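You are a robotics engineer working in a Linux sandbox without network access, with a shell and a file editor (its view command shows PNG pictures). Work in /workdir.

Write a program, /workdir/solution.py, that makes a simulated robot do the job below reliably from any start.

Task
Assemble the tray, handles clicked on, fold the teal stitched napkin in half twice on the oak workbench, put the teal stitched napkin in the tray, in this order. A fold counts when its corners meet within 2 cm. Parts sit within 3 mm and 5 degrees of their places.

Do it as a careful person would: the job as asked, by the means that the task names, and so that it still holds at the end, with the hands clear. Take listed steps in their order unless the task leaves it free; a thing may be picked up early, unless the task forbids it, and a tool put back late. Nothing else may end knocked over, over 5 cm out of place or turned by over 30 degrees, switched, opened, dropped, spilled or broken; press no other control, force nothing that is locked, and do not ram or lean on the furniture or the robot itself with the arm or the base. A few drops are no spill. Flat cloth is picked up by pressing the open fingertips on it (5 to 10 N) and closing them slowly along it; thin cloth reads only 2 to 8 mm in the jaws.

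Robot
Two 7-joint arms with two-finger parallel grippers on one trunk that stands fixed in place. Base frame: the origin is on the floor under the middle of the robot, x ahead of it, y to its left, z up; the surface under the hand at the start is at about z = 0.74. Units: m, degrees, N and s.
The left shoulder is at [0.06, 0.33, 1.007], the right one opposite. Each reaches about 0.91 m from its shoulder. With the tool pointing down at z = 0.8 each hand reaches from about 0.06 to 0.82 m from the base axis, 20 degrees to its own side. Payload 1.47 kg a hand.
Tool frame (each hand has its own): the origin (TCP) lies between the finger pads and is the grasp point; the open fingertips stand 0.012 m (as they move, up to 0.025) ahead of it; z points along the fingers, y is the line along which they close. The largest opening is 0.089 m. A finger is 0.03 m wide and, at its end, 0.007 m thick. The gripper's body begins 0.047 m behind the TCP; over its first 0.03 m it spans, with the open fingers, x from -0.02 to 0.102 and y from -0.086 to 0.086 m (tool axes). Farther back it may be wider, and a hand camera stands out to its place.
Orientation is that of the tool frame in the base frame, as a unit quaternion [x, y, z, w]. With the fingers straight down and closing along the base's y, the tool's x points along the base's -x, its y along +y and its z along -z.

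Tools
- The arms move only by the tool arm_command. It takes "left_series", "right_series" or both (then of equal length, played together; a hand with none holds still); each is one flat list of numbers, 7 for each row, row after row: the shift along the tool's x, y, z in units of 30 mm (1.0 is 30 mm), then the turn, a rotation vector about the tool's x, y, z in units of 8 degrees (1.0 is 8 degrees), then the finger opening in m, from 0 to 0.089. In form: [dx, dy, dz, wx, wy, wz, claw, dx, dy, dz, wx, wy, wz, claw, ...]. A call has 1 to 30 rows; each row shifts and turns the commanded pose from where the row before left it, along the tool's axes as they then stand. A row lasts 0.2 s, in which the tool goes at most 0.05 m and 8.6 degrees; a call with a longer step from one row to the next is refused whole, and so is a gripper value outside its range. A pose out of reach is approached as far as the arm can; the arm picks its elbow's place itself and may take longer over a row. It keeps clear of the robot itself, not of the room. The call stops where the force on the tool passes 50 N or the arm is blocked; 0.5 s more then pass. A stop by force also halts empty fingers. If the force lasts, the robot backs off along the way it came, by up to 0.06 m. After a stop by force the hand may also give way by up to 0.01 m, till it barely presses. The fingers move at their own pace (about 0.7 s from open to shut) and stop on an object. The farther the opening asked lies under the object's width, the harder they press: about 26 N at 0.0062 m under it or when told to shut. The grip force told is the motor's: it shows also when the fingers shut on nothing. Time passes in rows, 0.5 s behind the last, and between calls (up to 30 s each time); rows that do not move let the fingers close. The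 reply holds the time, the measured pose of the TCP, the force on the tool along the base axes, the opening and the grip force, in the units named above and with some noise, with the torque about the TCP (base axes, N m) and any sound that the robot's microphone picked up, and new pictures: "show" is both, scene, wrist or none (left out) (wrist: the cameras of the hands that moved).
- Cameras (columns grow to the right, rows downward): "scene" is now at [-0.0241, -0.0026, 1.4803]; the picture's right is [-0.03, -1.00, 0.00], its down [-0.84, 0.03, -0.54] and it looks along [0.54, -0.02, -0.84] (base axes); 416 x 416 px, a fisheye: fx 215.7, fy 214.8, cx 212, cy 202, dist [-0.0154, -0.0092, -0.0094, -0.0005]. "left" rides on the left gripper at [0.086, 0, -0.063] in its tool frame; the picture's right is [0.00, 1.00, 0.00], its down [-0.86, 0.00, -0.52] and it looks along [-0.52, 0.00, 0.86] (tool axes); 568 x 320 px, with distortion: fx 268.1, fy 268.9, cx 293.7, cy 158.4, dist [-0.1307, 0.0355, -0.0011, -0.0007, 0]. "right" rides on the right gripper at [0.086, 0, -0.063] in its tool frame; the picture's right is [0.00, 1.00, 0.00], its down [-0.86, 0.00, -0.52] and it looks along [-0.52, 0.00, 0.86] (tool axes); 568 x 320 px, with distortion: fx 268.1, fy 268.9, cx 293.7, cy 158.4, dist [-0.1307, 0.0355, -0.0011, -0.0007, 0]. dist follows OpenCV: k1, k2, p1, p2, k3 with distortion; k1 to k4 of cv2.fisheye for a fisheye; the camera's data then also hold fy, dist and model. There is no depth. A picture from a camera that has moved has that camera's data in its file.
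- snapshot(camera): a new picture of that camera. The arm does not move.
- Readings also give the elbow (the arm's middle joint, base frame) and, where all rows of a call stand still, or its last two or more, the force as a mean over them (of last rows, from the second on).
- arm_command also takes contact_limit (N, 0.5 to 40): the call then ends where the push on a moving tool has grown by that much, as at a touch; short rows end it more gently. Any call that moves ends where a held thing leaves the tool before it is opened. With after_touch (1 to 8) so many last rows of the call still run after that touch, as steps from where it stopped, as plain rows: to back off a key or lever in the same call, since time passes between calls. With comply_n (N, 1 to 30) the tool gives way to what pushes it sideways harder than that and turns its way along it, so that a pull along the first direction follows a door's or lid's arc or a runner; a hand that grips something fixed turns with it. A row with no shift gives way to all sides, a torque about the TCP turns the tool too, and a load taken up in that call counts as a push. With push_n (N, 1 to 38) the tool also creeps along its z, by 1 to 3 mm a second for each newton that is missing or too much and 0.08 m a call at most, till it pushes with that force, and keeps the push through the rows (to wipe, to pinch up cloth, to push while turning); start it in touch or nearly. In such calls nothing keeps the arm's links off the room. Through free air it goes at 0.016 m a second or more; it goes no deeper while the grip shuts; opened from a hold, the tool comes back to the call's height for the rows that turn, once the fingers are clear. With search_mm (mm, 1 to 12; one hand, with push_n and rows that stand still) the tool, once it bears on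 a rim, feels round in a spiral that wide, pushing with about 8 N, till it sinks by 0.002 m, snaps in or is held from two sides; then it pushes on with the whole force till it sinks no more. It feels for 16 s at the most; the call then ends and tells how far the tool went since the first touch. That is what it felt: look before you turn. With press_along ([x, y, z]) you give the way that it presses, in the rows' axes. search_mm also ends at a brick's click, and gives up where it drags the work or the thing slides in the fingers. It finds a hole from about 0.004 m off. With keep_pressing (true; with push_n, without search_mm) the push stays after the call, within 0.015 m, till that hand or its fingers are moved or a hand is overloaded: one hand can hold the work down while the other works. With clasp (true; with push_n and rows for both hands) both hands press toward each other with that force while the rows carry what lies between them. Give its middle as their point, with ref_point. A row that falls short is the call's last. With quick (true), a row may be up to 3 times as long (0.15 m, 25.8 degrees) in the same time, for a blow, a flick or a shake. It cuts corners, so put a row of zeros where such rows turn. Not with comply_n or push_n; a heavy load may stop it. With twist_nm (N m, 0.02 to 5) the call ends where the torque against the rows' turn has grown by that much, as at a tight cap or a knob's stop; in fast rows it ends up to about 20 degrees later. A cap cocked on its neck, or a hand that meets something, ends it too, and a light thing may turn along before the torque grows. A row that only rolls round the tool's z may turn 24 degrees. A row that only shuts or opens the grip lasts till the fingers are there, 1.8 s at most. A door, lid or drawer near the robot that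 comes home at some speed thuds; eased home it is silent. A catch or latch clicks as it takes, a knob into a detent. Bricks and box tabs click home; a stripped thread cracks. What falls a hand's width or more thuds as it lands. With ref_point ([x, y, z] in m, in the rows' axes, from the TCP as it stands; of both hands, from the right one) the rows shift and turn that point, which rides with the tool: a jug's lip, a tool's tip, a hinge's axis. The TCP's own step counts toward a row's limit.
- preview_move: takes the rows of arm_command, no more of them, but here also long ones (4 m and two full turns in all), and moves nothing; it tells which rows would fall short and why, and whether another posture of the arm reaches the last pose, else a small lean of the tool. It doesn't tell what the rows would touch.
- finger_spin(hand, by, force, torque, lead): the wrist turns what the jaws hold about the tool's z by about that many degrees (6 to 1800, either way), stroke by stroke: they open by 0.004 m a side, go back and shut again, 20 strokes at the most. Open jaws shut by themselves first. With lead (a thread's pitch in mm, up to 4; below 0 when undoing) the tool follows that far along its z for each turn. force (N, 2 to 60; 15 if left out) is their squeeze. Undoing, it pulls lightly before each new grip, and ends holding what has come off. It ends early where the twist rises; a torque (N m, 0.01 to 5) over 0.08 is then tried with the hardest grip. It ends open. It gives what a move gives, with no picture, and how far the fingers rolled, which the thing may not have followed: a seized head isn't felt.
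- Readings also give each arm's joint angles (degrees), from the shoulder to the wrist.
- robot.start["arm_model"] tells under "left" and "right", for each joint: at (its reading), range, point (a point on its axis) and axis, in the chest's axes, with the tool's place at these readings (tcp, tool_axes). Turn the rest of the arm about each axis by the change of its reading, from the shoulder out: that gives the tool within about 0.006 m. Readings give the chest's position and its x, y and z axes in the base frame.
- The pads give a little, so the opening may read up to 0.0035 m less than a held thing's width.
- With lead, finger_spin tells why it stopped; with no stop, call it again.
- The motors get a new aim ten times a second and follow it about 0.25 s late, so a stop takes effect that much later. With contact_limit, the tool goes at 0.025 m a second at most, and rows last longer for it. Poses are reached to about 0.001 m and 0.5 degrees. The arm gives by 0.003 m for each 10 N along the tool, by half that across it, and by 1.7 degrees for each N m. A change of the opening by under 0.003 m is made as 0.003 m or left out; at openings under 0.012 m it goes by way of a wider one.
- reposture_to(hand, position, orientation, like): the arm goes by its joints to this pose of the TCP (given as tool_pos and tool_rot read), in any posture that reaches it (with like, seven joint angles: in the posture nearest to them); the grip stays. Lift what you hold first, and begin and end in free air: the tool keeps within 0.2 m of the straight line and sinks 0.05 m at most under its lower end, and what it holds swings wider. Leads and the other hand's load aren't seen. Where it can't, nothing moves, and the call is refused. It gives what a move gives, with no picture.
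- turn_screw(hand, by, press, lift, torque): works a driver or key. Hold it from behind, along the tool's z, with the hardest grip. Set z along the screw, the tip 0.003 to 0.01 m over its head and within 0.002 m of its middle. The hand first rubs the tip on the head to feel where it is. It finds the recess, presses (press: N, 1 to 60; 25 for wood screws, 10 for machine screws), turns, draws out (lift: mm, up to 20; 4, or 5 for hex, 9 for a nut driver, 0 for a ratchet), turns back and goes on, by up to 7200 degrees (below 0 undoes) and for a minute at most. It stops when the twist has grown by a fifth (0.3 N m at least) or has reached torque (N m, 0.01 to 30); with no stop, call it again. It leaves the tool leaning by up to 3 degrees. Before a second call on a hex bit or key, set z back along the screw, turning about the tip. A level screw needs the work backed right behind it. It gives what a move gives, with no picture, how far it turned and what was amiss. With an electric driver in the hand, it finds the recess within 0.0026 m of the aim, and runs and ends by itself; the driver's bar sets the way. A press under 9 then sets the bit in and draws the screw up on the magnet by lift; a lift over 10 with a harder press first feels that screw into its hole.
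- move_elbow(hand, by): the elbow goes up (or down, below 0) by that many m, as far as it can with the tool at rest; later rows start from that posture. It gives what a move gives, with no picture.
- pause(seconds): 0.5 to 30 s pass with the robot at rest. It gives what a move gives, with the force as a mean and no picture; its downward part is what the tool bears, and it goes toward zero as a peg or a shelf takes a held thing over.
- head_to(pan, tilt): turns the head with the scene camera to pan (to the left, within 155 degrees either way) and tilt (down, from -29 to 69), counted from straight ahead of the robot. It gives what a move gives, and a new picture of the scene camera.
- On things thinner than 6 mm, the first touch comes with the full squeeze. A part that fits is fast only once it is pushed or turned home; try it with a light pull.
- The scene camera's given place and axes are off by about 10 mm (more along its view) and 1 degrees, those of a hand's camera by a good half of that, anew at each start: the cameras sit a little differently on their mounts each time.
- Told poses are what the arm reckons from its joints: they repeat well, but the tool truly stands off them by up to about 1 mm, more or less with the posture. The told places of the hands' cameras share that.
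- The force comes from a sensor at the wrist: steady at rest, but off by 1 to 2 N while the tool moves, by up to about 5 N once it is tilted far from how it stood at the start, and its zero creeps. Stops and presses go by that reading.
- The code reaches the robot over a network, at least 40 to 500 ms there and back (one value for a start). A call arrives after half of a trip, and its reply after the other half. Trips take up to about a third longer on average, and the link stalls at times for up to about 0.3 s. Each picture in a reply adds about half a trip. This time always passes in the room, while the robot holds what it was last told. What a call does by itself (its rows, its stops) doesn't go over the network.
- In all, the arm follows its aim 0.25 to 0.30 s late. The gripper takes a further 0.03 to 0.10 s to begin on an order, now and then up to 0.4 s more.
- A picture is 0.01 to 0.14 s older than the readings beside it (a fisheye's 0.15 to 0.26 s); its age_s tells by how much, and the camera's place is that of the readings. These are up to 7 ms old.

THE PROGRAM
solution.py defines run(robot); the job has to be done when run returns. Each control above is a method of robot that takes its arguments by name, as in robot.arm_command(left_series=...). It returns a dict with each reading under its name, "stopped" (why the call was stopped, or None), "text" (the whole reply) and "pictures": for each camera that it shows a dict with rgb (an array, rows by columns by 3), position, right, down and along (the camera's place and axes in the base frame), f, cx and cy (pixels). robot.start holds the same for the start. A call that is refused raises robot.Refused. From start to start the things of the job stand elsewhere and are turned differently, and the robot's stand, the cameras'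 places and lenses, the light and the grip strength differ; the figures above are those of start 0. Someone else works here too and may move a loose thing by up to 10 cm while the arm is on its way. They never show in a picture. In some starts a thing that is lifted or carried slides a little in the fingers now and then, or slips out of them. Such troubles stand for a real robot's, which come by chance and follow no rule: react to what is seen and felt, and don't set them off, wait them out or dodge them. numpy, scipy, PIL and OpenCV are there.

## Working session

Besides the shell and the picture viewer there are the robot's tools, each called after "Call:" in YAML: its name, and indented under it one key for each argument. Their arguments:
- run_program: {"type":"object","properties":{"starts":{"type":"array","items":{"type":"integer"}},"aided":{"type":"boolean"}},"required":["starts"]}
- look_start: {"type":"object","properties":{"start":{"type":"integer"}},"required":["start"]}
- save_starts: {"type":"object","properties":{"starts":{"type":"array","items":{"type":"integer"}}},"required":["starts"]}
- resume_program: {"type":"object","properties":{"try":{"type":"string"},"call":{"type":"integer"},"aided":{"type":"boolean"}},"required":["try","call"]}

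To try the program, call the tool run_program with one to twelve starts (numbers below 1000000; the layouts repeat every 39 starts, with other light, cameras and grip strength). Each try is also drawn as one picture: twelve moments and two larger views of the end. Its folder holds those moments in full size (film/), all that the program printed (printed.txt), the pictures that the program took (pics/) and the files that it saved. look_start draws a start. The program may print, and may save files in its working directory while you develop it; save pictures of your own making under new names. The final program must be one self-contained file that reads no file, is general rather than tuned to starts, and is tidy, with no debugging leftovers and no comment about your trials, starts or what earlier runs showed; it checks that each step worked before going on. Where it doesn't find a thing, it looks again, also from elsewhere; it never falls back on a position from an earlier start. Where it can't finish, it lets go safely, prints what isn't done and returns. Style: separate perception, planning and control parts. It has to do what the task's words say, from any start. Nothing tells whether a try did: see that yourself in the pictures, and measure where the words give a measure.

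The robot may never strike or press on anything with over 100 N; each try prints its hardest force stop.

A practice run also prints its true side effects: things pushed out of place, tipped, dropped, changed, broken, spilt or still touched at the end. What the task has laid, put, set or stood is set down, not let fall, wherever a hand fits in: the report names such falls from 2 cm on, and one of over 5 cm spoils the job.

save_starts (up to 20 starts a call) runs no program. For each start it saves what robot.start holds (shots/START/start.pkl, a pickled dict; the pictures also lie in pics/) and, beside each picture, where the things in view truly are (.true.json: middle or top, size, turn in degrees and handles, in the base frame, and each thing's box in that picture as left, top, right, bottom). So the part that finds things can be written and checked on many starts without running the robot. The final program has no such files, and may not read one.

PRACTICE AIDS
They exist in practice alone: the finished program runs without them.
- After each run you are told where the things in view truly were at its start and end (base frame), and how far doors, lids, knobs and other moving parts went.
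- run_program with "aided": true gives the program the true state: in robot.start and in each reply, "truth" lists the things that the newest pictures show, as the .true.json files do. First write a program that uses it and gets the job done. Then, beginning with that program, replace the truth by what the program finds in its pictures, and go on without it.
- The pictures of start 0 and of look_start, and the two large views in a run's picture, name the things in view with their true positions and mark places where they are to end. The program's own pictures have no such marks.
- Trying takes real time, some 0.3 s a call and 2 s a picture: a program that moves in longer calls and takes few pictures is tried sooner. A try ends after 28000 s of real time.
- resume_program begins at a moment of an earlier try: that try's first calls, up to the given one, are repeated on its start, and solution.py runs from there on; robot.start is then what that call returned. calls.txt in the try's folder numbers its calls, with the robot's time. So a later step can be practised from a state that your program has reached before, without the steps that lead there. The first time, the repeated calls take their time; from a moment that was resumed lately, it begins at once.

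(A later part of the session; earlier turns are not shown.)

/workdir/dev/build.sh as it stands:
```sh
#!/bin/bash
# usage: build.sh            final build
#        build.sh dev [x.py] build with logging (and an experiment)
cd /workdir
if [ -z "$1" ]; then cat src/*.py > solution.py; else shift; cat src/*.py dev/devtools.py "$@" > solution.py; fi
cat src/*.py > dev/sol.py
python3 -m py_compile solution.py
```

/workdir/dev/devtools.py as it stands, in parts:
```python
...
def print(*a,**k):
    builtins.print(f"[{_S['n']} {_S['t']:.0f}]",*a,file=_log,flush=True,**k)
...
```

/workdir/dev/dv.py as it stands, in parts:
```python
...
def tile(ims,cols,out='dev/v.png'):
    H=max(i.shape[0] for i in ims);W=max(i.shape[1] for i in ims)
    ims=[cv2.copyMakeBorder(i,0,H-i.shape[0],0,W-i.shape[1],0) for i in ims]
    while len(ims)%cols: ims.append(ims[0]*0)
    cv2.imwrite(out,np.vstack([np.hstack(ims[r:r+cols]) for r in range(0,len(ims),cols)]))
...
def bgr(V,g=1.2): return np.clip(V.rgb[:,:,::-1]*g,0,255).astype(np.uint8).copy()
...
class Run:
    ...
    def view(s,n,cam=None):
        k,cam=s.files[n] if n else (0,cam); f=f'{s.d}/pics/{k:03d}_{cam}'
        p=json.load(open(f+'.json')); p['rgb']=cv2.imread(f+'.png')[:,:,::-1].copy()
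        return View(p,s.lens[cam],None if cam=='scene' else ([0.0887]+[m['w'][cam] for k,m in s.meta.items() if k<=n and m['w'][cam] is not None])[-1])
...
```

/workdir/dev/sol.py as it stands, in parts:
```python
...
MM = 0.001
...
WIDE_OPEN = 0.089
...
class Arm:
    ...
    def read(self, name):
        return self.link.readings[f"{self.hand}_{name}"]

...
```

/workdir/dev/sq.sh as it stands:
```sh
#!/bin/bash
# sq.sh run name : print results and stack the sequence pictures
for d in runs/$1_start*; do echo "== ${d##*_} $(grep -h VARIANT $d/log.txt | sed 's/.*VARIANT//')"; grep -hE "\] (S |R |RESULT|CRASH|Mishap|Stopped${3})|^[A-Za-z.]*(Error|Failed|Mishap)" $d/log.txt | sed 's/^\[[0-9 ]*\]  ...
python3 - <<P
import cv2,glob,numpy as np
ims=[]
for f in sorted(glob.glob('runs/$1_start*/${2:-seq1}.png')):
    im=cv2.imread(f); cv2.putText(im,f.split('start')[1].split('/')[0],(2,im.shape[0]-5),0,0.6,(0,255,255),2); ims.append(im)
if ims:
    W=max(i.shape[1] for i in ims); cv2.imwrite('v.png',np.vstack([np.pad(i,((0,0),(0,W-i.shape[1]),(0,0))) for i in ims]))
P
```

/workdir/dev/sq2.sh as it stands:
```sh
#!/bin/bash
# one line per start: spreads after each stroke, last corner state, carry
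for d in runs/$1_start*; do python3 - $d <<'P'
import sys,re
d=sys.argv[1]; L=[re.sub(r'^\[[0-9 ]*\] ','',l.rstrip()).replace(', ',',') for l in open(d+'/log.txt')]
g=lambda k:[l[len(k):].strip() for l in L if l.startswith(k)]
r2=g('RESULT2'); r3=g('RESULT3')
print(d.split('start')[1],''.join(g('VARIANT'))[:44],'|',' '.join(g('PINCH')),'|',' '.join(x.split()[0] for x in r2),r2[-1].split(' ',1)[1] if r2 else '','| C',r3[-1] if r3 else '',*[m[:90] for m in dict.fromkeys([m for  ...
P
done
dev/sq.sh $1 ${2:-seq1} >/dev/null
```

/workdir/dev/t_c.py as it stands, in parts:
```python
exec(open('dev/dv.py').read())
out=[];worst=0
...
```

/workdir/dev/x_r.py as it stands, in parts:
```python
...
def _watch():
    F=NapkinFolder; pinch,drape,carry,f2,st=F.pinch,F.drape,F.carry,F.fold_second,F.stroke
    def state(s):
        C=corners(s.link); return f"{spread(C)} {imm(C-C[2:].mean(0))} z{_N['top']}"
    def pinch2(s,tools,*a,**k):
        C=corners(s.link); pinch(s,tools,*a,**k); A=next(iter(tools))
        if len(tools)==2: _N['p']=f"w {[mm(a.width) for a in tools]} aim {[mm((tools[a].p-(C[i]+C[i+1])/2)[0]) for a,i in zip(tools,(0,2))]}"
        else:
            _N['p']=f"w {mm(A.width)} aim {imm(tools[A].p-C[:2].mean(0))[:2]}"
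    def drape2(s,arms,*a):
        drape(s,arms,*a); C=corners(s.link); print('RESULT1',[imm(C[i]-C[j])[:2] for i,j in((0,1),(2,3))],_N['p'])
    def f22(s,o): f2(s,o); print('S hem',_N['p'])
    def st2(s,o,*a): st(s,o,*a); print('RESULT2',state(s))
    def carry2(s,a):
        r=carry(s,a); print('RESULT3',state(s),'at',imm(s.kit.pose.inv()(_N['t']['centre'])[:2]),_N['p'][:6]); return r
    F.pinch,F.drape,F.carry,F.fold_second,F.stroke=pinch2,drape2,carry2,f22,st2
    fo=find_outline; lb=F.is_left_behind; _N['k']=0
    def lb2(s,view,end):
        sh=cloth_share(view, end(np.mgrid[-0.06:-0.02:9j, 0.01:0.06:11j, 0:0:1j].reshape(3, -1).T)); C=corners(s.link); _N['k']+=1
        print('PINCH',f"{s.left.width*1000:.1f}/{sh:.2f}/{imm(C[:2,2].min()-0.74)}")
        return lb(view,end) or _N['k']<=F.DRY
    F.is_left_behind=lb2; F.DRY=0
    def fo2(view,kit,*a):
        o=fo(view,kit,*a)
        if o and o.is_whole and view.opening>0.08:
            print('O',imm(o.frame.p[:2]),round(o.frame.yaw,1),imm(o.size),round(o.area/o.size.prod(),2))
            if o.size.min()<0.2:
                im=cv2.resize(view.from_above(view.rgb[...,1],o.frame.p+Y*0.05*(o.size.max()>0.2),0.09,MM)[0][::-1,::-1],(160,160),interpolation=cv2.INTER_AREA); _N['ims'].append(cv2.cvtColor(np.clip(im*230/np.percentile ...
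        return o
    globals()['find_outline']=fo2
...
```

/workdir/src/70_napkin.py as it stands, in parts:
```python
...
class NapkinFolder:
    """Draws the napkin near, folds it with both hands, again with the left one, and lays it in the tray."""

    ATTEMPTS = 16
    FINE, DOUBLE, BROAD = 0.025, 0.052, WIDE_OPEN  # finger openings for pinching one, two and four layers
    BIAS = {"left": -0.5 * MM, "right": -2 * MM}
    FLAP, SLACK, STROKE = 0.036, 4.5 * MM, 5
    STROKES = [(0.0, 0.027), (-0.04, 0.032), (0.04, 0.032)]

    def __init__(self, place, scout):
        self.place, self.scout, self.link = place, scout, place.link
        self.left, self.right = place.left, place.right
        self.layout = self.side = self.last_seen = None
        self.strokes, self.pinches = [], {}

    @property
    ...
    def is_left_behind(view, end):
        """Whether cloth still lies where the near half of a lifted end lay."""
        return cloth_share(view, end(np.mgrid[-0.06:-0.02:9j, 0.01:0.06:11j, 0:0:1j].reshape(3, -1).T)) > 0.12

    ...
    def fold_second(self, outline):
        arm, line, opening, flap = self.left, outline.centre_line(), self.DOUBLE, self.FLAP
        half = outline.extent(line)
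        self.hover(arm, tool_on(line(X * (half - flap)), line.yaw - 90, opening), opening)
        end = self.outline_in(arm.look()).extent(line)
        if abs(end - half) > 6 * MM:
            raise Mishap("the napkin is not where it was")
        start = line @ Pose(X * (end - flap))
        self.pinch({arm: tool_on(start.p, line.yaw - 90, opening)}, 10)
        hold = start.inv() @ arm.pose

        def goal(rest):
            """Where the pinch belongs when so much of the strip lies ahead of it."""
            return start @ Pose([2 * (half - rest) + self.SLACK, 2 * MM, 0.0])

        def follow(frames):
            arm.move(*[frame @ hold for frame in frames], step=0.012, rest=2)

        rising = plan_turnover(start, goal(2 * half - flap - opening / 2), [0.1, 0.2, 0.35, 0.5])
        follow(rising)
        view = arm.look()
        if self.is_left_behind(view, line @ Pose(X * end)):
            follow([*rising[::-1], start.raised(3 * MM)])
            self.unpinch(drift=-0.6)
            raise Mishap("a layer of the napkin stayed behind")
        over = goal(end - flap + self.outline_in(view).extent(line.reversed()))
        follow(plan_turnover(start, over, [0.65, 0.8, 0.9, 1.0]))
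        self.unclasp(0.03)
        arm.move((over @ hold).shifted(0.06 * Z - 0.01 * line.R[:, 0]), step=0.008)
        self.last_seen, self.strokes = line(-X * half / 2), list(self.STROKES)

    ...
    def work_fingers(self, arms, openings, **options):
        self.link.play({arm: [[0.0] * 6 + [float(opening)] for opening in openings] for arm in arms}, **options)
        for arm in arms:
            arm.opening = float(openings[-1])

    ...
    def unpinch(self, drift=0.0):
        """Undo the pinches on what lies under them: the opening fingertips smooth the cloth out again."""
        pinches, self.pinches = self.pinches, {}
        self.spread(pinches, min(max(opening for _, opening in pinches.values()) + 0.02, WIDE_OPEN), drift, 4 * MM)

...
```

Call:
run_program:
  starts: [0,1,2,3,7,11,12,21,22,24,23,31]
  aided: true

```text
start 0: the program ran to its end; ended at 355 s after 181 calls; force stops 0; side effects: none; picture: runs/055_start0/film.png
truly, at the start (base frame, m): notched tray side middle [0.588, -0.17, 0.767], turned 0.0 degrees; plain tray side middle [0.588, -0.216, 0.763], turned 0.0 degrees; notched tray side middle [0.588, -0.262, 0.767], turned 0.0 degrees; plain tray side middle [0.588, -0.308, 0.763], turned 0.0 degrees; brass handle middle [0.738, -0.337, 0.744], turned -130.0 degrees; brass handle middle [0.463, -0.348, 0.748], turned -152.0 degrees; teal stitched napkin middle [0.542, 0.271, 0.741], its own corners [[0.634, 0.118, 0.741], [0.694, 0.354, 0.742], [0.456, 0.418, 0.741], [0.395, 0.182, 0.743]], 100% lying open; oak workbench top [0.598, -0.34, 0.74], turned -90.0 degrees; tray top [0.588, -0.025, 0.754], turned -90.0 degrees; tray parts board middle [0.588, -0.16, 0.751], turned -90.0 degrees; napkin tray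 middle [0.588, -0.025, 0.75], turned -90.0 degrees
truly, at the end (base frame, m): notched tray side middle [0.588, -0.17, 0.767], turned 0.0 degrees; plain tray side middle [0.588, -0.216, 0.763], turned 0.0 degrees; notched tray side middle [0.588, -0.262, 0.767], turned 0.0 degrees; plain tray side middle [0.588, -0.308, 0.763], turned 0.0 degrees; brass handle middle [0.463, -0.348, 0.748], turned -152.0 degrees; teal stitched napkin middle [0.377, 0.423, 0.747], its own corners [[0.314, 0.316, 0.741], [0.367, 0.506, 0.74], [0.356, 0.522, 0.742], [0.3, 0.337, 0.743]], 38% lying open; tray top [0.588, -0.025, 0.754], turned -90.0 degrees

start 1: the program ran to its end; ended at 372 s after 176 calls; force stops 0; side effects: none; picture: runs/055_start1/film.png
truly, at the start (base frame, m): notched tray side middle [0.588, -0.17, 0.767], turned 0.0 degrees; plain tray side middle [0.588, -0.216, 0.763], turned 0.0 degrees; notched tray side middle [0.588, -0.262, 0.767], turned 0.0 degrees; plain tray side middle [0.588, -0.308, 0.763], turned 0.0 degrees; brass handle middle [0.636, -0.119, 0.758], turned -125.0 degrees; brass handle middle [0.58, -0.384, 0.75], turned 47.0 degrees; teal stitched napkin middle [0.62, 0.289, 0.741], its own corners [[0.699, 0.128, 0.741], [0.779, 0.359, 0.742], [0.547, 0.443, 0.741], [0.467, 0.212, 0.743]], 100% lying open; oak workbench top [0.598, -0.34, 0.74], turned -90.0 degrees; tray top [0.588, -0.025, 0.754], turned -90.0 degrees; napkin tray middle [0.588, -0.025, 0.75], turned -90.0 degrees
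truly, at the end (base frame, m): notched tray side middle [0.588, -0.17, 0.767], turned 0.0 degrees; plain tray side middle [0.588, -0.216, 0.763], turned 0.0 degrees; notched tray side middle [0.588, -0.262, 0.767], turned 0.0 degrees; plain tray side middle [0.588, -0.308, 0.763], turned 0.0 degrees; brass handle middle [0.58, -0.384, 0.75], turned 47.0 degrees; teal stitched napkin middle [0.379, 0.458, 0.735], its own corners [[0.308, 0.349, 0.741], [0.345, 0.508, 0.688], [0.339, 0.525, 0.671], [0.304, 0.356, 0.744]], 41% lying open; oak workbench top [0.598, -0.34, 0.74], turned -90.0 degrees; tray top [0.588, -0.025, 0.754], turned -90.0 degrees

start 2: the program ran to its end; ended at 400 s after 216 calls; force stops 0; side effects: none; picture: runs/055_start2/film.png
truly, at the start (base frame, m): notched tray side middle [0.638, -0.27, 0.767], turned 0.0 degrees; plain tray side middle [0.638, -0.316, 0.763], turned 0.0 degrees; notched tray side middle [0.638, -0.362, 0.767], turned 0.0 degrees; plain tray side middle [0.638, -0.408, 0.763], turned 0.0 degrees; brass handle middle [0.73, -0.445, 0.75], turned 35.0 degrees; brass handle middle [0.558, -0.462, 0.75], turned 84.0 degrees; teal stitched napkin middle [0.661, 0.178, 0.741], its own corners [[0.826, 0.109, 0.741], [0.735, 0.335, 0.742], [0.505, 0.246, 0.741], [0.596, 0.019, 0.743]], 100% lying open; oak workbench top [0.648, -0.44, 0.74], turned -90.0 degrees; tray top [0.638, -0.125, 0.754], turned -90.0 degrees; napkin tray middle [0.638, -0.125, 0.75], turned -90.0 degrees
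truly, at the end (base frame, m): notched tray side middle [0.638, -0.27, 0.767], turned 0.0 degrees; plain tray side middle [0.638, -0.316, 0.763], turned 0.0 degrees; notched tray side middle [0.638, -0.362, 0.767], turned 0.0 degrees; plain tray side middle [0.638, -0.408, 0.763], turned 0.0 degrees; brass handle middle [0.558, -0.462, 0.75], turned 84.0 degrees; teal stitched napkin middle [0.441, 0.335, 0.745], its own corners [[0.372, 0.222, 0.741], [0.412, 0.397, 0.743], [0.418, 0.449, 0.719], [0.369, 0.231, 0.744]], 44% lying open

start 3: the program ran to its end; ended at 257 s after 128 calls; force stops 0; side effects: none; picture: runs/055_start3/film.png
truly, at the start (base frame, m): notched tray side middle [0.688, -0.22, 0.767], turned 0.0 degrees; plain tray side middle [0.688, -0.266, 0.763], turned 0.0 degrees; notched tray side middle [0.688, -0.312, 0.767], turned 0.0 degrees; plain tray side middle [0.688, -0.358, 0.763], turned 0.0 degrees; brass handle middle [0.72, -0.547, 0.744], turned -5.0 degrees; teal stitched napkin middle [0.707, 0.209, 0.741], its own corners [[0.837, 0.085, 0.741], [0.833, 0.329, 0.742], [0.586, 0.328, 0.741], [0.59, 0.084, 0.743]], 100% lying open; oak workbench top [0.698, -0.39, 0.74], turned -90.0 degrees; tray top [0.688, -0.075, 0.754], turned -90.0 degrees; napkin tray middle [0.688, -0.075, 0.75], turned -90.0 degrees
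truly, at the end (base frame, m): notched tray side middle [0.688, -0.22, 0.767], turned 0.0 degrees; plain tray side middle [0.688, -0.266, 0.763], turned 0.0 degrees; notched tray side middle [0.688, -0.312, 0.767], turned 0.0 degrees; plain tray side middle [0.688, -0.358, 0.763], turned 0.0 degrees; teal stitched napkin middle [0.691, -0.082, 0.759], its own corners [[0.633, -0.118, 0.755], [0.632, -0.128, 0.764], [0.633, -0.139, 0.764], [0.628, -0.13, 0.761]], 26% lying open

start 7: the program ran to its end; ended at 247 s after 130 calls; force stops 0; side effects: none; picture: runs/055_start7/film.png
truly, at the start (base frame, m): notched tray side middle [0.588, -0.22, 0.767], turned 0.0 degrees; plain tray side middle [0.588, -0.266, 0.763], turned 0.0 degrees; notched tray side middle [0.588, -0.312, 0.767], turned 0.0 degrees; plain tray side middle [0.588, -0.358, 0.763], turned 0.0 degrees; brass handle middle [0.609, -0.177, 0.757], turned -108.0 degrees; brass handle middle [0.479, -0.405, 0.75], turned -11.0 degrees; teal stitched napkin middle [0.559, 0.209, 0.741], its own corners [[0.667, 0.066, 0.741], [0.703, 0.308, 0.742], [0.459, 0.346, 0.741], [0.424, 0.104, 0.743]], 100% lying open; oak workbench top [0.598, -0.39, 0.74], turned -90.0 degrees; tray top [0.588, -0.075, 0.754], turned -90.0 degrees; tray parts board middle [0.588, -0.21, 0.751], turned -90.0 degrees; napkin tray middle [0.588, -0.075, 0.75], turned -90.0 degrees
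truly, at the end (base frame, m): notched tray side middle [0.588, -0.22, 0.767], turned 0.0 degrees; plain tray side middle [0.588, -0.266, 0.763], turned 0.0 degrees; notched tray side middle [0.588, -0.312, 0.767], turned 0.0 degrees; plain tray side middle [0.588, -0.358, 0.763], turned 0.0 degrees; brass handle middle [0.479, -0.405, 0.75], turned -11.0 degrees; teal stitched napkin middle [0.588, -0.072, 0.759], its own corners [[0.53, -0.128, 0.755], [0.527, -0.131, 0.76], [0.531, -0.137, 0.756], [0.532, -0.121, 0.756]], 26% lying open

start 11: the program ran to its end; ended at 410 s after 205 calls; force stops 0; side effects: none; picture: runs/055_start11/film.png
truly, at the start (base frame, m): notched tray side middle [0.638, -0.12, 0.767], turned 0.0 degrees; plain tray side middle [0.638, -0.166, 0.763], turned 0.0 degrees; notched tray side middle [0.638, -0.212, 0.767], turned 0.0 degrees; plain tray side middle [0.638, -0.258, 0.763], turned 0.0 degrees; brass handle middle [0.76, -0.385, 0.744], turned 28.0 degrees; brass handle middle [0.546, -0.341, 0.75], turned -95.0 degrees; teal stitched napkin middle [0.658, 0.313, 0.741], its own corners [[0.801, 0.205, 0.741], [0.768, 0.447, 0.742], [0.523, 0.416, 0.741], [0.556, 0.175, 0.743]], 100% lying open; oak workbench top [0.648, -0.29, 0.74], turned -90.0 degrees; tray top [0.638, 0.025, 0.754], turned -90.0 degrees; napkin tray middle [0.638, 0.025, 0.75], turned -90.0 degrees
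truly, at the end (base frame, m): notched tray side middle [0.638, -0.12, 0.767], turned 0.0 degrees; plain tray side middle [0.638, -0.166, 0.763], turned 0.0 degrees; notched tray side middle [0.638, -0.212, 0.767], turned 0.0 degrees; plain tray side middle [0.638, -0.258, 0.763], turned 0.0 degrees; brass handle middle [0.546, -0.341, 0.75], turned -95.0 degrees; teal stitched napkin middle [0.433, 0.5, 0.743], its own corners [[0.363, 0.385, 0.741], [0.422, 0.562, 0.715], [0.422, 0.582, 0.699], [0.352, 0.405, 0.743]], 42% lying open

start 12: the program ran to its end; ended at 375 s after 177 calls; force stops 0; side effects: none; picture: runs/055_start12/film.png
truly, at the start (base frame, m): notched tray side middle [0.688, -0.27, 0.767], turned 0.0 degrees; plain tray side middle [0.688, -0.316, 0.763], turned 0.0 degrees; notched tray side middle [0.688, -0.362, 0.767], turned 0.0 degrees; plain tray side middle [0.688, -0.408, 0.763], turned 0.0 degrees; brass handle middle [0.745, -0.5, 0.75], turned -105.0 degrees; brass handle middle [0.567, -0.49, 0.748], turned 24.0 degrees; teal stitched napkin middle [0.642, 0.208, 0.741], its own corners [[0.715, 0.045, 0.741], [0.803, 0.273, 0.742], [0.574, 0.364, 0.741], [0.486, 0.137, 0.743]], 100% lying open; oak workbench top [0.698, -0.44, 0.74], turned -90.0 degrees; tray top [0.688, -0.125, 0.754], turned -90.0 degrees
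truly, at the end (base frame, m): notched tray side middle [0.688, -0.27, 0.767], turned 0.0 degrees; plain tray side middle [0.688, -0.316, 0.763], turned 0.0 degrees; notched tray side middle [0.688, -0.362, 0.767], turned 0.0 degrees; plain tray side middle [0.688, -0.408, 0.763], turned 0.0 degrees; brass handle middle [0.567, -0.49, 0.748], turned 24.0 degrees; teal stitched napkin middle [0.486, 0.352, 0.739], its own corners [[0.421, 0.235, 0.741], [0.467, 0.406, 0.695], [0.451, 0.418, 0.676], [0.422, 0.241, 0.744]], 40% lying open

start 21: the program ran to its end; ended at 325 s after 162 calls; force stops 0; side effects: none; picture: runs/055_start21/film.png
truly, at the start (base frame, m): notched tray side middle [0.688, -0.17, 0.767], turned 0.0 degrees; plain tray side middle [0.688, -0.216, 0.763], turned 0.0 degrees; notched tray side middle [0.688, -0.262, 0.767], turned 0.0 degrees; plain tray side middle [0.688, -0.308, 0.763], turned 0.0 degrees; brass handle middle [0.732, -0.42, 0.749], turned -106.0 degrees; brass handle middle [0.591, -0.423, 0.748], turned 76.0 degrees; teal stitched napkin middle [0.736, 0.253, 0.741], its own corners [[0.879, 0.145, 0.741], [0.846, 0.387, 0.742], [0.601, 0.356, 0.741], [0.634, 0.114, 0.743]], 100% lying open; oak workbench top [0.698, -0.34, 0.74], turned -90.0 degrees; tray top [0.688, -0.025, 0.754], turned -90.0 degrees; napkin tray middle [0.688, -0.025, 0.75], turned -90.0 degrees
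truly, at the end (base frame, m): brass handle middle [0.591, -0.423, 0.748], turned 76.0 degrees; teal stitched napkin middle [0.692, -0.017, 0.76], its own corners [[0.633, -0.062, 0.755], [0.641, -0.062, 0.757], [0.632, -0.079, 0.756], [0.631, -0.056, 0.756]], 25% lying open

start 22: the program ran to its end; ended at 459 s after 205 calls; force stops 0; side effects: none; picture: runs/055_start22/film.png
truly, at the start (base frame, m): notched tray side middle [0.588, -0.32, 0.767], turned 0.0 degrees; plain tray side middle [0.588, -0.366, 0.763], turned 0.0 degrees; notched tray side middle [0.588, -0.412, 0.767], turned 0.0 degrees; plain tray side middle [0.588, -0.458, 0.763], turned 0.0 degrees; brass handle middle [0.666, -0.487, 0.75], turned -1.0 degrees; brass handle middle [0.491, -0.508, 0.75], turned -82.0 degrees; teal stitched napkin middle [0.551, 0.112, 0.741], its own corners [[0.685, -0.008, 0.741], [0.673, 0.236, 0.742], [0.426, 0.227, 0.741], [0.438, -0.017, 0.743]], 100% lying open; oak workbench top [0.598, -0.49, 0.74], turned -90.0 degrees; tray top [0.588, -0.175, 0.754], turned -90.0 degrees; napkin tray middle [0.588, -0.175, 0.75], turned -90.0 degrees; tray parts board middle [0.588, -0.31, 0.751], turned -90.0 degrees
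truly, at the end (base frame, m): notched tray side middle [0.588, -0.32, 0.767], turned 0.0 degrees; plain tray side middle [0.588, -0.366, 0.763], turned 0.0 degrees; notched tray side middle [0.588, -0.412, 0.767], turned 0.0 degrees; plain tray side middle [0.588, -0.458, 0.763], turned 0.0 degrees; brass handle middle [0.491, -0.508, 0.75], turned -82.0 degrees; teal stitched napkin middle [0.393, 0.306, 0.732], its own corners [[0.322, 0.192, 0.741], [0.371, 0.35, 0.692], [0.369, 0.38, 0.658], [0.306, 0.215, 0.742]], 43% lying open; tray top [0.588, -0.175, 0.754], turned -90.0 degrees

start 24: the program ran to its end; ended at 227 s after 106 calls; force stops 0; side effects: none; picture: runs/055_start24/film.png
truly, at the start (base frame, m): notched tray side middle [0.688, -0.12, 0.767], turned 0.0 degrees; plain tray side middle [0.688, -0.166, 0.763], turned 0.0 degrees; notched tray side middle [0.688, -0.212, 0.767], turned 0.0 degrees; plain tray side middle [0.688, -0.258, 0.763], turned 0.0 degrees; brass handle middle [0.737, -0.443, 0.744], turned -126.0 degrees; brass handle middle [0.594, -0.145, 0.75], turned -5.0 degrees; teal stitched napkin middle [0.624, 0.328, 0.741], its own corners [[0.778, 0.239, 0.741], [0.718, 0.475, 0.742], [0.478, 0.415, 0.741], [0.539, 0.179, 0.743]], 100% lying open; oak workbench top [0.698, -0.29, 0.74], turned -90.0 degrees; tray top [0.688, 0.025, 0.754], turned -90.0 degrees; napkin tray middle [0.688, 0.025, 0.75], turned -90.0 degrees
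truly, at the end (base frame, m): brass handle middle [0.594, -0.145, 0.75], turned -5.0 degrees; teal stitched napkin middle [0.447, 0.37, 0.746], its own corners [[0.379, 0.26, 0.741], [0.404, 0.445, 0.742], [0.397, 0.444, 0.741], [0.37, 0.274, 0.743]], 40% lying open

start 23: the program ran to its end; ended at 353 s after 177 calls; force stops 0; side effects: none; picture: runs/055_start23/film.png
truly, at the start (base frame, m): notched tray side middle [0.688, -0.32, 0.767], turned 0.0 degrees; plain tray side middle [0.688, -0.366, 0.763], turned 0.0 degrees; notched tray side middle [0.688, -0.412, 0.767], turned 0.0 degrees; plain tray side middle [0.688, -0.458, 0.763], turned 0.0 degrees; brass handle middle [0.713, -0.552, 0.75], turned 174.0 degrees; brass handle middle [0.61, -0.568, 0.748], turned -14.0 degrees; teal stitched napkin middle [0.71, 0.138, 0.741], its own corners [[0.853, 0.031, 0.741], [0.821, 0.273, 0.742], [0.576, 0.242, 0.741], [0.608, 0.001, 0.743]], 100% lying open; oak workbench top [0.698, -0.49, 0.74], turned -90.0 degrees; tray top [0.688, -0.175, 0.754], turned -90.0 degrees; tray parts board middle [0.688, -0.31, 0.751], turned -90.0 degrees
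truly, at the end (base frame, m): teal stitched napkin middle [0.475, 0.282, 0.744], its own corners [[0.414, 0.162, 0.741], [0.422, 0.345, 0.74], [0.437, 0.379, 0.71], [0.399, 0.182, 0.742]], 45% lying open

start 31: the program ran to its end; ended at 464 s after 217 calls; force stops 0; side effects: none; picture: runs/055_start31/film.png
truly, at the start (base frame, m): notched tray side middle [0.638, -0.22, 0.767], turned 0.0 degrees; plain tray side middle [0.638, -0.266, 0.763], turned 0.0 degrees; notched tray side middle [0.638, -0.312, 0.767], turned 0.0 degrees; plain tray side middle [0.638, -0.358, 0.763], turned 0.0 degrees; brass handle middle [0.674, -0.178, 0.756], turned -19.0 degrees; brass handle middle [0.605, -0.447, 0.75], turned 98.0 degrees; teal stitched napkin middle [0.663, 0.198, 0.741], its own corners [[0.808, 0.093, 0.741], [0.771, 0.334, 0.742], [0.526, 0.299, 0.741], [0.564, 0.058, 0.743]], 100% lying open; oak workbench top [0.648, -0.39, 0.74], turned -90.0 degrees; tray top [0.638, -0.075, 0.754], turned -90.0 degrees
truly, at the end (base frame, m): notched tray side middle [0.638, -0.22, 0.767], turned 0.0 degrees; plain tray side middle [0.638, -0.266, 0.763], turned 0.0 degrees; notched tray side middle [0.638, -0.312, 0.767], turned 0.0 degrees; plain tray side middle [0.638, -0.358, 0.763], turned 0.0 degrees; teal stitched napkin middle [0.458, 0.396, 0.74], its own corners [[0.39, 0.278, 0.741], [0.434, 0.459, 0.702], [0.439, 0.479, 0.679], [0.371, 0.3, 0.743]], 46% lying open
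```

```bash
cd /workdir && dev/sq2.sh 055
```

```text
0 DRY=3,DOUBLE=0.06,FLAP=0.04 | 3.5/0.17/44 4.1/0.23/40 3.5/0.51/40 3.2/0.58/38 3.5/0.48/32 6.4/0.47/18 3.2/0.54/35 6.1/0.24/19 |   | C  Traceback (most recent call last):
1 DRY=3,DOUBLE=0.06,FLAP=0.04 | 6.4/0.42/40 3.2/0.32/55 2.9/0.27/50 2.9/0.35/48 2.9/0.36/39 2.9/0.43/46 4.1/0.28/36 4.3/0.27/27 |   | C  Traceback (most recent call last):
11 DRY=3 | 2.3/0.67/57 4.9/0.97/16 6.5/0.68/42 7.9/0.42/53 3.2/0.40/47 4.0/0.87/48 3.6/0.59/49 6.8/0.68/47 3.2/0.78/36 5.6/0.77/30 |   | C  Traceback (most recent call last):
12 DRY=3,DOUBLE=0.06,FLAP=0.04 | 2.9/0.41/48 2.9/0.46/50 7.0/0.28/39 3.5/0.29/43 3.5/0.31/37 2.9/0.24/39 3.5/0.62/30 4.5/0.30/34 |   | C  Traceback (most recent call last):
2 DRY=1 | 2.3/0.24/51 6.1/0.57/49 6.3/0.79/46 3.2/0.14/51 3.2/0.36/36 3.2/0.53/36 3.6/0.31/31 6.7/0.21/31 3.6/0.43/33 |   | C  the napkin is not where it was. Traceback (most recent call last):
21 DRY=3,DOUBLE=0.06,FLAP=0.04 | 2.8/0.00/47 3.6/0.15/37 3.2/0.00/40 6.4/0.09/34 | 29 31 31 [[8,-17,0],[0,-27,-1],[2,-4,-1],[-2,4,0]] z15 | C 23 [[9,-3,1],[0,-20,0],[1,-3,-1],[-1,3,0]] z39 at [3,8] w 4.3
22 DRY=3 | 2.3/0.19/51 6.3/0.73/47 2.7/0.55/54 2.7/0.39/51 2.7/0.47/52 3.2/0.48/55 2.7/0.44/59 2.7/0.38/58 4.0/0.43/48 3.6/0.35/8 |   | C  Traceback (most recent call last):
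23 DRY=1 | 2.3/0.55/56 4.9/0.85/19 4.0/0.64/34 4.3/0.68/28 6.5/0.69/27 6.5/0.69/30 3.2/0.48/33 4.0/0.59/33 |   | C  Traceback (most recent call last):
24 DRY=3 | 2.3/0.38/49 6.8/0.65/0 3.6/0.03/40 |   | C  Traceback (most recent call last):
3 DRY=1 | 2.7/0.06/58 6.5/0.06/34 | 41 13 14 [[2,1,5],[5,-8,-1],[4,-3,-1],[-4,3,1]] z14 | C 23 [[1,-4,6],[2,-15,6],[2,6,-3],[-3,-6,3]] z31 at [3,-8] w 8.0
31 DRY=3 | 2.3/0.13/49 3.2/0.32/56 3.6/0.43/53 2.9/0.40/56 3.6/0.22/51 2.9/0.15/60 2.9/0.20/56 2.9/0.15/50 3.6/0.34/48 6.8/0.45/48 |   | C  the napkin is not where it was. Traceback (most recent call last):
7 DRY=1 | 6.0/0.94/1 2.4/0.05/52 | 12 12 14 [[-2,-6,3],[3,-13,-1],[-1,-2,-1],[1,2,0]] z12 | C 16 [[-4,-7,4],[0,-13,0],[-1,-4,-1],[1,4,0]] z34 at [2,3] w 7.1
```

```bash
cd /workdir && cat > dev/t_a.py <<'E'
exec(open('dev/dv.py').read())
ims=[]
for d,k in (('7',0),('24',1),('11',0),('23',0),('1',0),('12',0),('22',1),('2',1),('11',1),('23',1),('3',0),('24',0)):
    r=Run('055_start'+d); vs=[]
    for n in [n for n,c in r.pics if c=='left']:
        v=r.view(n)
        if v.opening<0.015 and v.tool.p[2]>0.8: vs.append(v)
        if len(vs)>k: break
    im=bgr(vs[k],1.3)[20:,60:340].copy(); cv2.putText(im,f'{d}/{k}',(3,20),0,0.6,(0,0,255),2); ims.append(im)
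tile(ims,4,'v.png')
E
python3 dev/t_a.py
```

```text
(no output)
```

View /workdir/v.png

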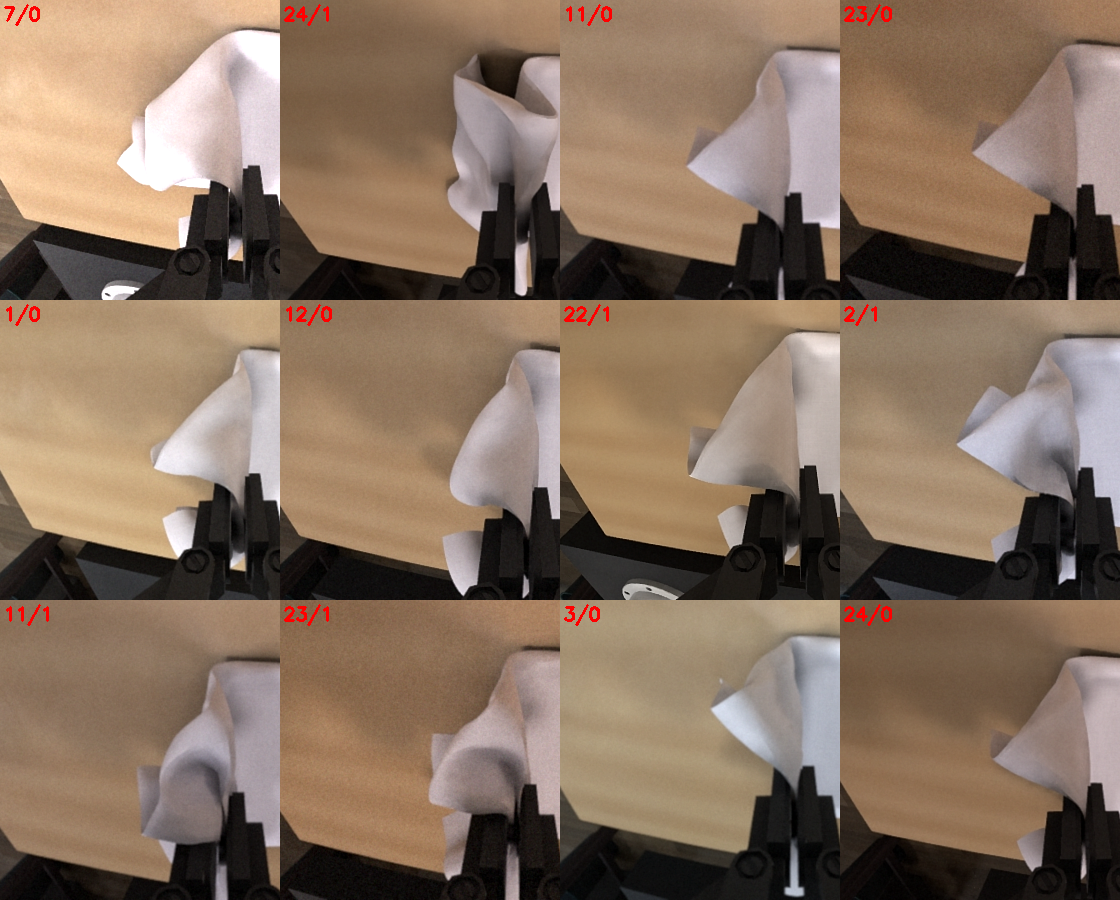

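```bash
cd /workdir && python3 - <<'E'
p='src/70_napkin.py'; s=open(p).read()
s=s.replace("FINE, DOUBLE, BROAD = 0.025, 0.052, WIDE_OPEN","FINE, DOUBLE, BROAD = 0.025, 0.046, WIDE_OPEN")
s=s.replace("FLAP, SLACK, STROKE = 0.036, 4.5 * MM, 5","FLAP, SLACK, STROKE = 0.032, 4.5 * MM, 5")
s=s.replace("""opening)}, 10)
""","""opening)}, 10)
        for _ in range(3):
            if self.PROPPED[0] < arm.width < self.PROPPED[1]:
                self.work_fingers([arm], [*np.arange(0.012, self.REOPEN, 4 * MM), *np.arange(self.REOPEN, 0.011, -3 * MM), 0.0, 0.0, 0.0], push_n=10)
""")
s=s.replace("    STROKES =","    PROPPED, REOPEN = (5.3 * MM, 7.3 * MM), 0.03\n    STROKES =")
s=s.replace("[0.1, 0.2, 0.35, 0.5])","[0.1, 0.2, 0.35, 0.5, 0.65])").replace("[0.65, 0.8, 0.9, 1.0]","[0.8, 0.9, 1.0]")
s=s.replace("drift=-0.6","drift=-0.5").replace("pinches.values()) + 0.02,","pinches.values()) + 0.015,")
s=s.replace("np.mgrid[-0.06:-0.02:9j, 0.01:0.06:11j, 0:0:1j].reshape(3, -1).T)) > 0.12","np.mgrid[-0.045:-0.015:7j, 0.0:0.05:11j, 0:0:1j].reshape(3, -1).T)) > 0.4")
open(p,'w').write(s)
p='dev/x_r.py'; s=open(p).read()
s=s.replace("np.mgrid[-0.06:-0.02:9j, 0.01:0.06:11j, 0:0:1j]","np.mgrid[-0.045:-0.015:7j, 0.0:0.05:11j, 0:0:1j]")
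s=s.replace("    F.is_left_behind=lb2; F.DRY=0\n","""    F.is_left_behind=lb2; F.DRY=0; wf=F.work_fingers
    def wf2(s,arms,ops,**k):
        wf(s,arms,ops,**k)
        if k.get('push_n')==10 and ops[-1]==0: print('PINCH',f"w{s.left.width*1000:.1f}")
    F.work_fingers=wf2
""")
open(p,'w').write(s)
E
dev/build.sh dev dev/x_r.py; for i in 1 2 3; do printf 'PROPPED=(0.0053,0.01)\nPROPPED=(0.0053,0.01),REOPEN=0.052\nDOUBLE=0.052,FLAP=0.034\nDOUBLE=0.04,FLAP=0.03,PROPPED=(0.0053,0.01),REOPEN=0.018\n'; done > dev/queue.txt
```

```text
(no output)
```

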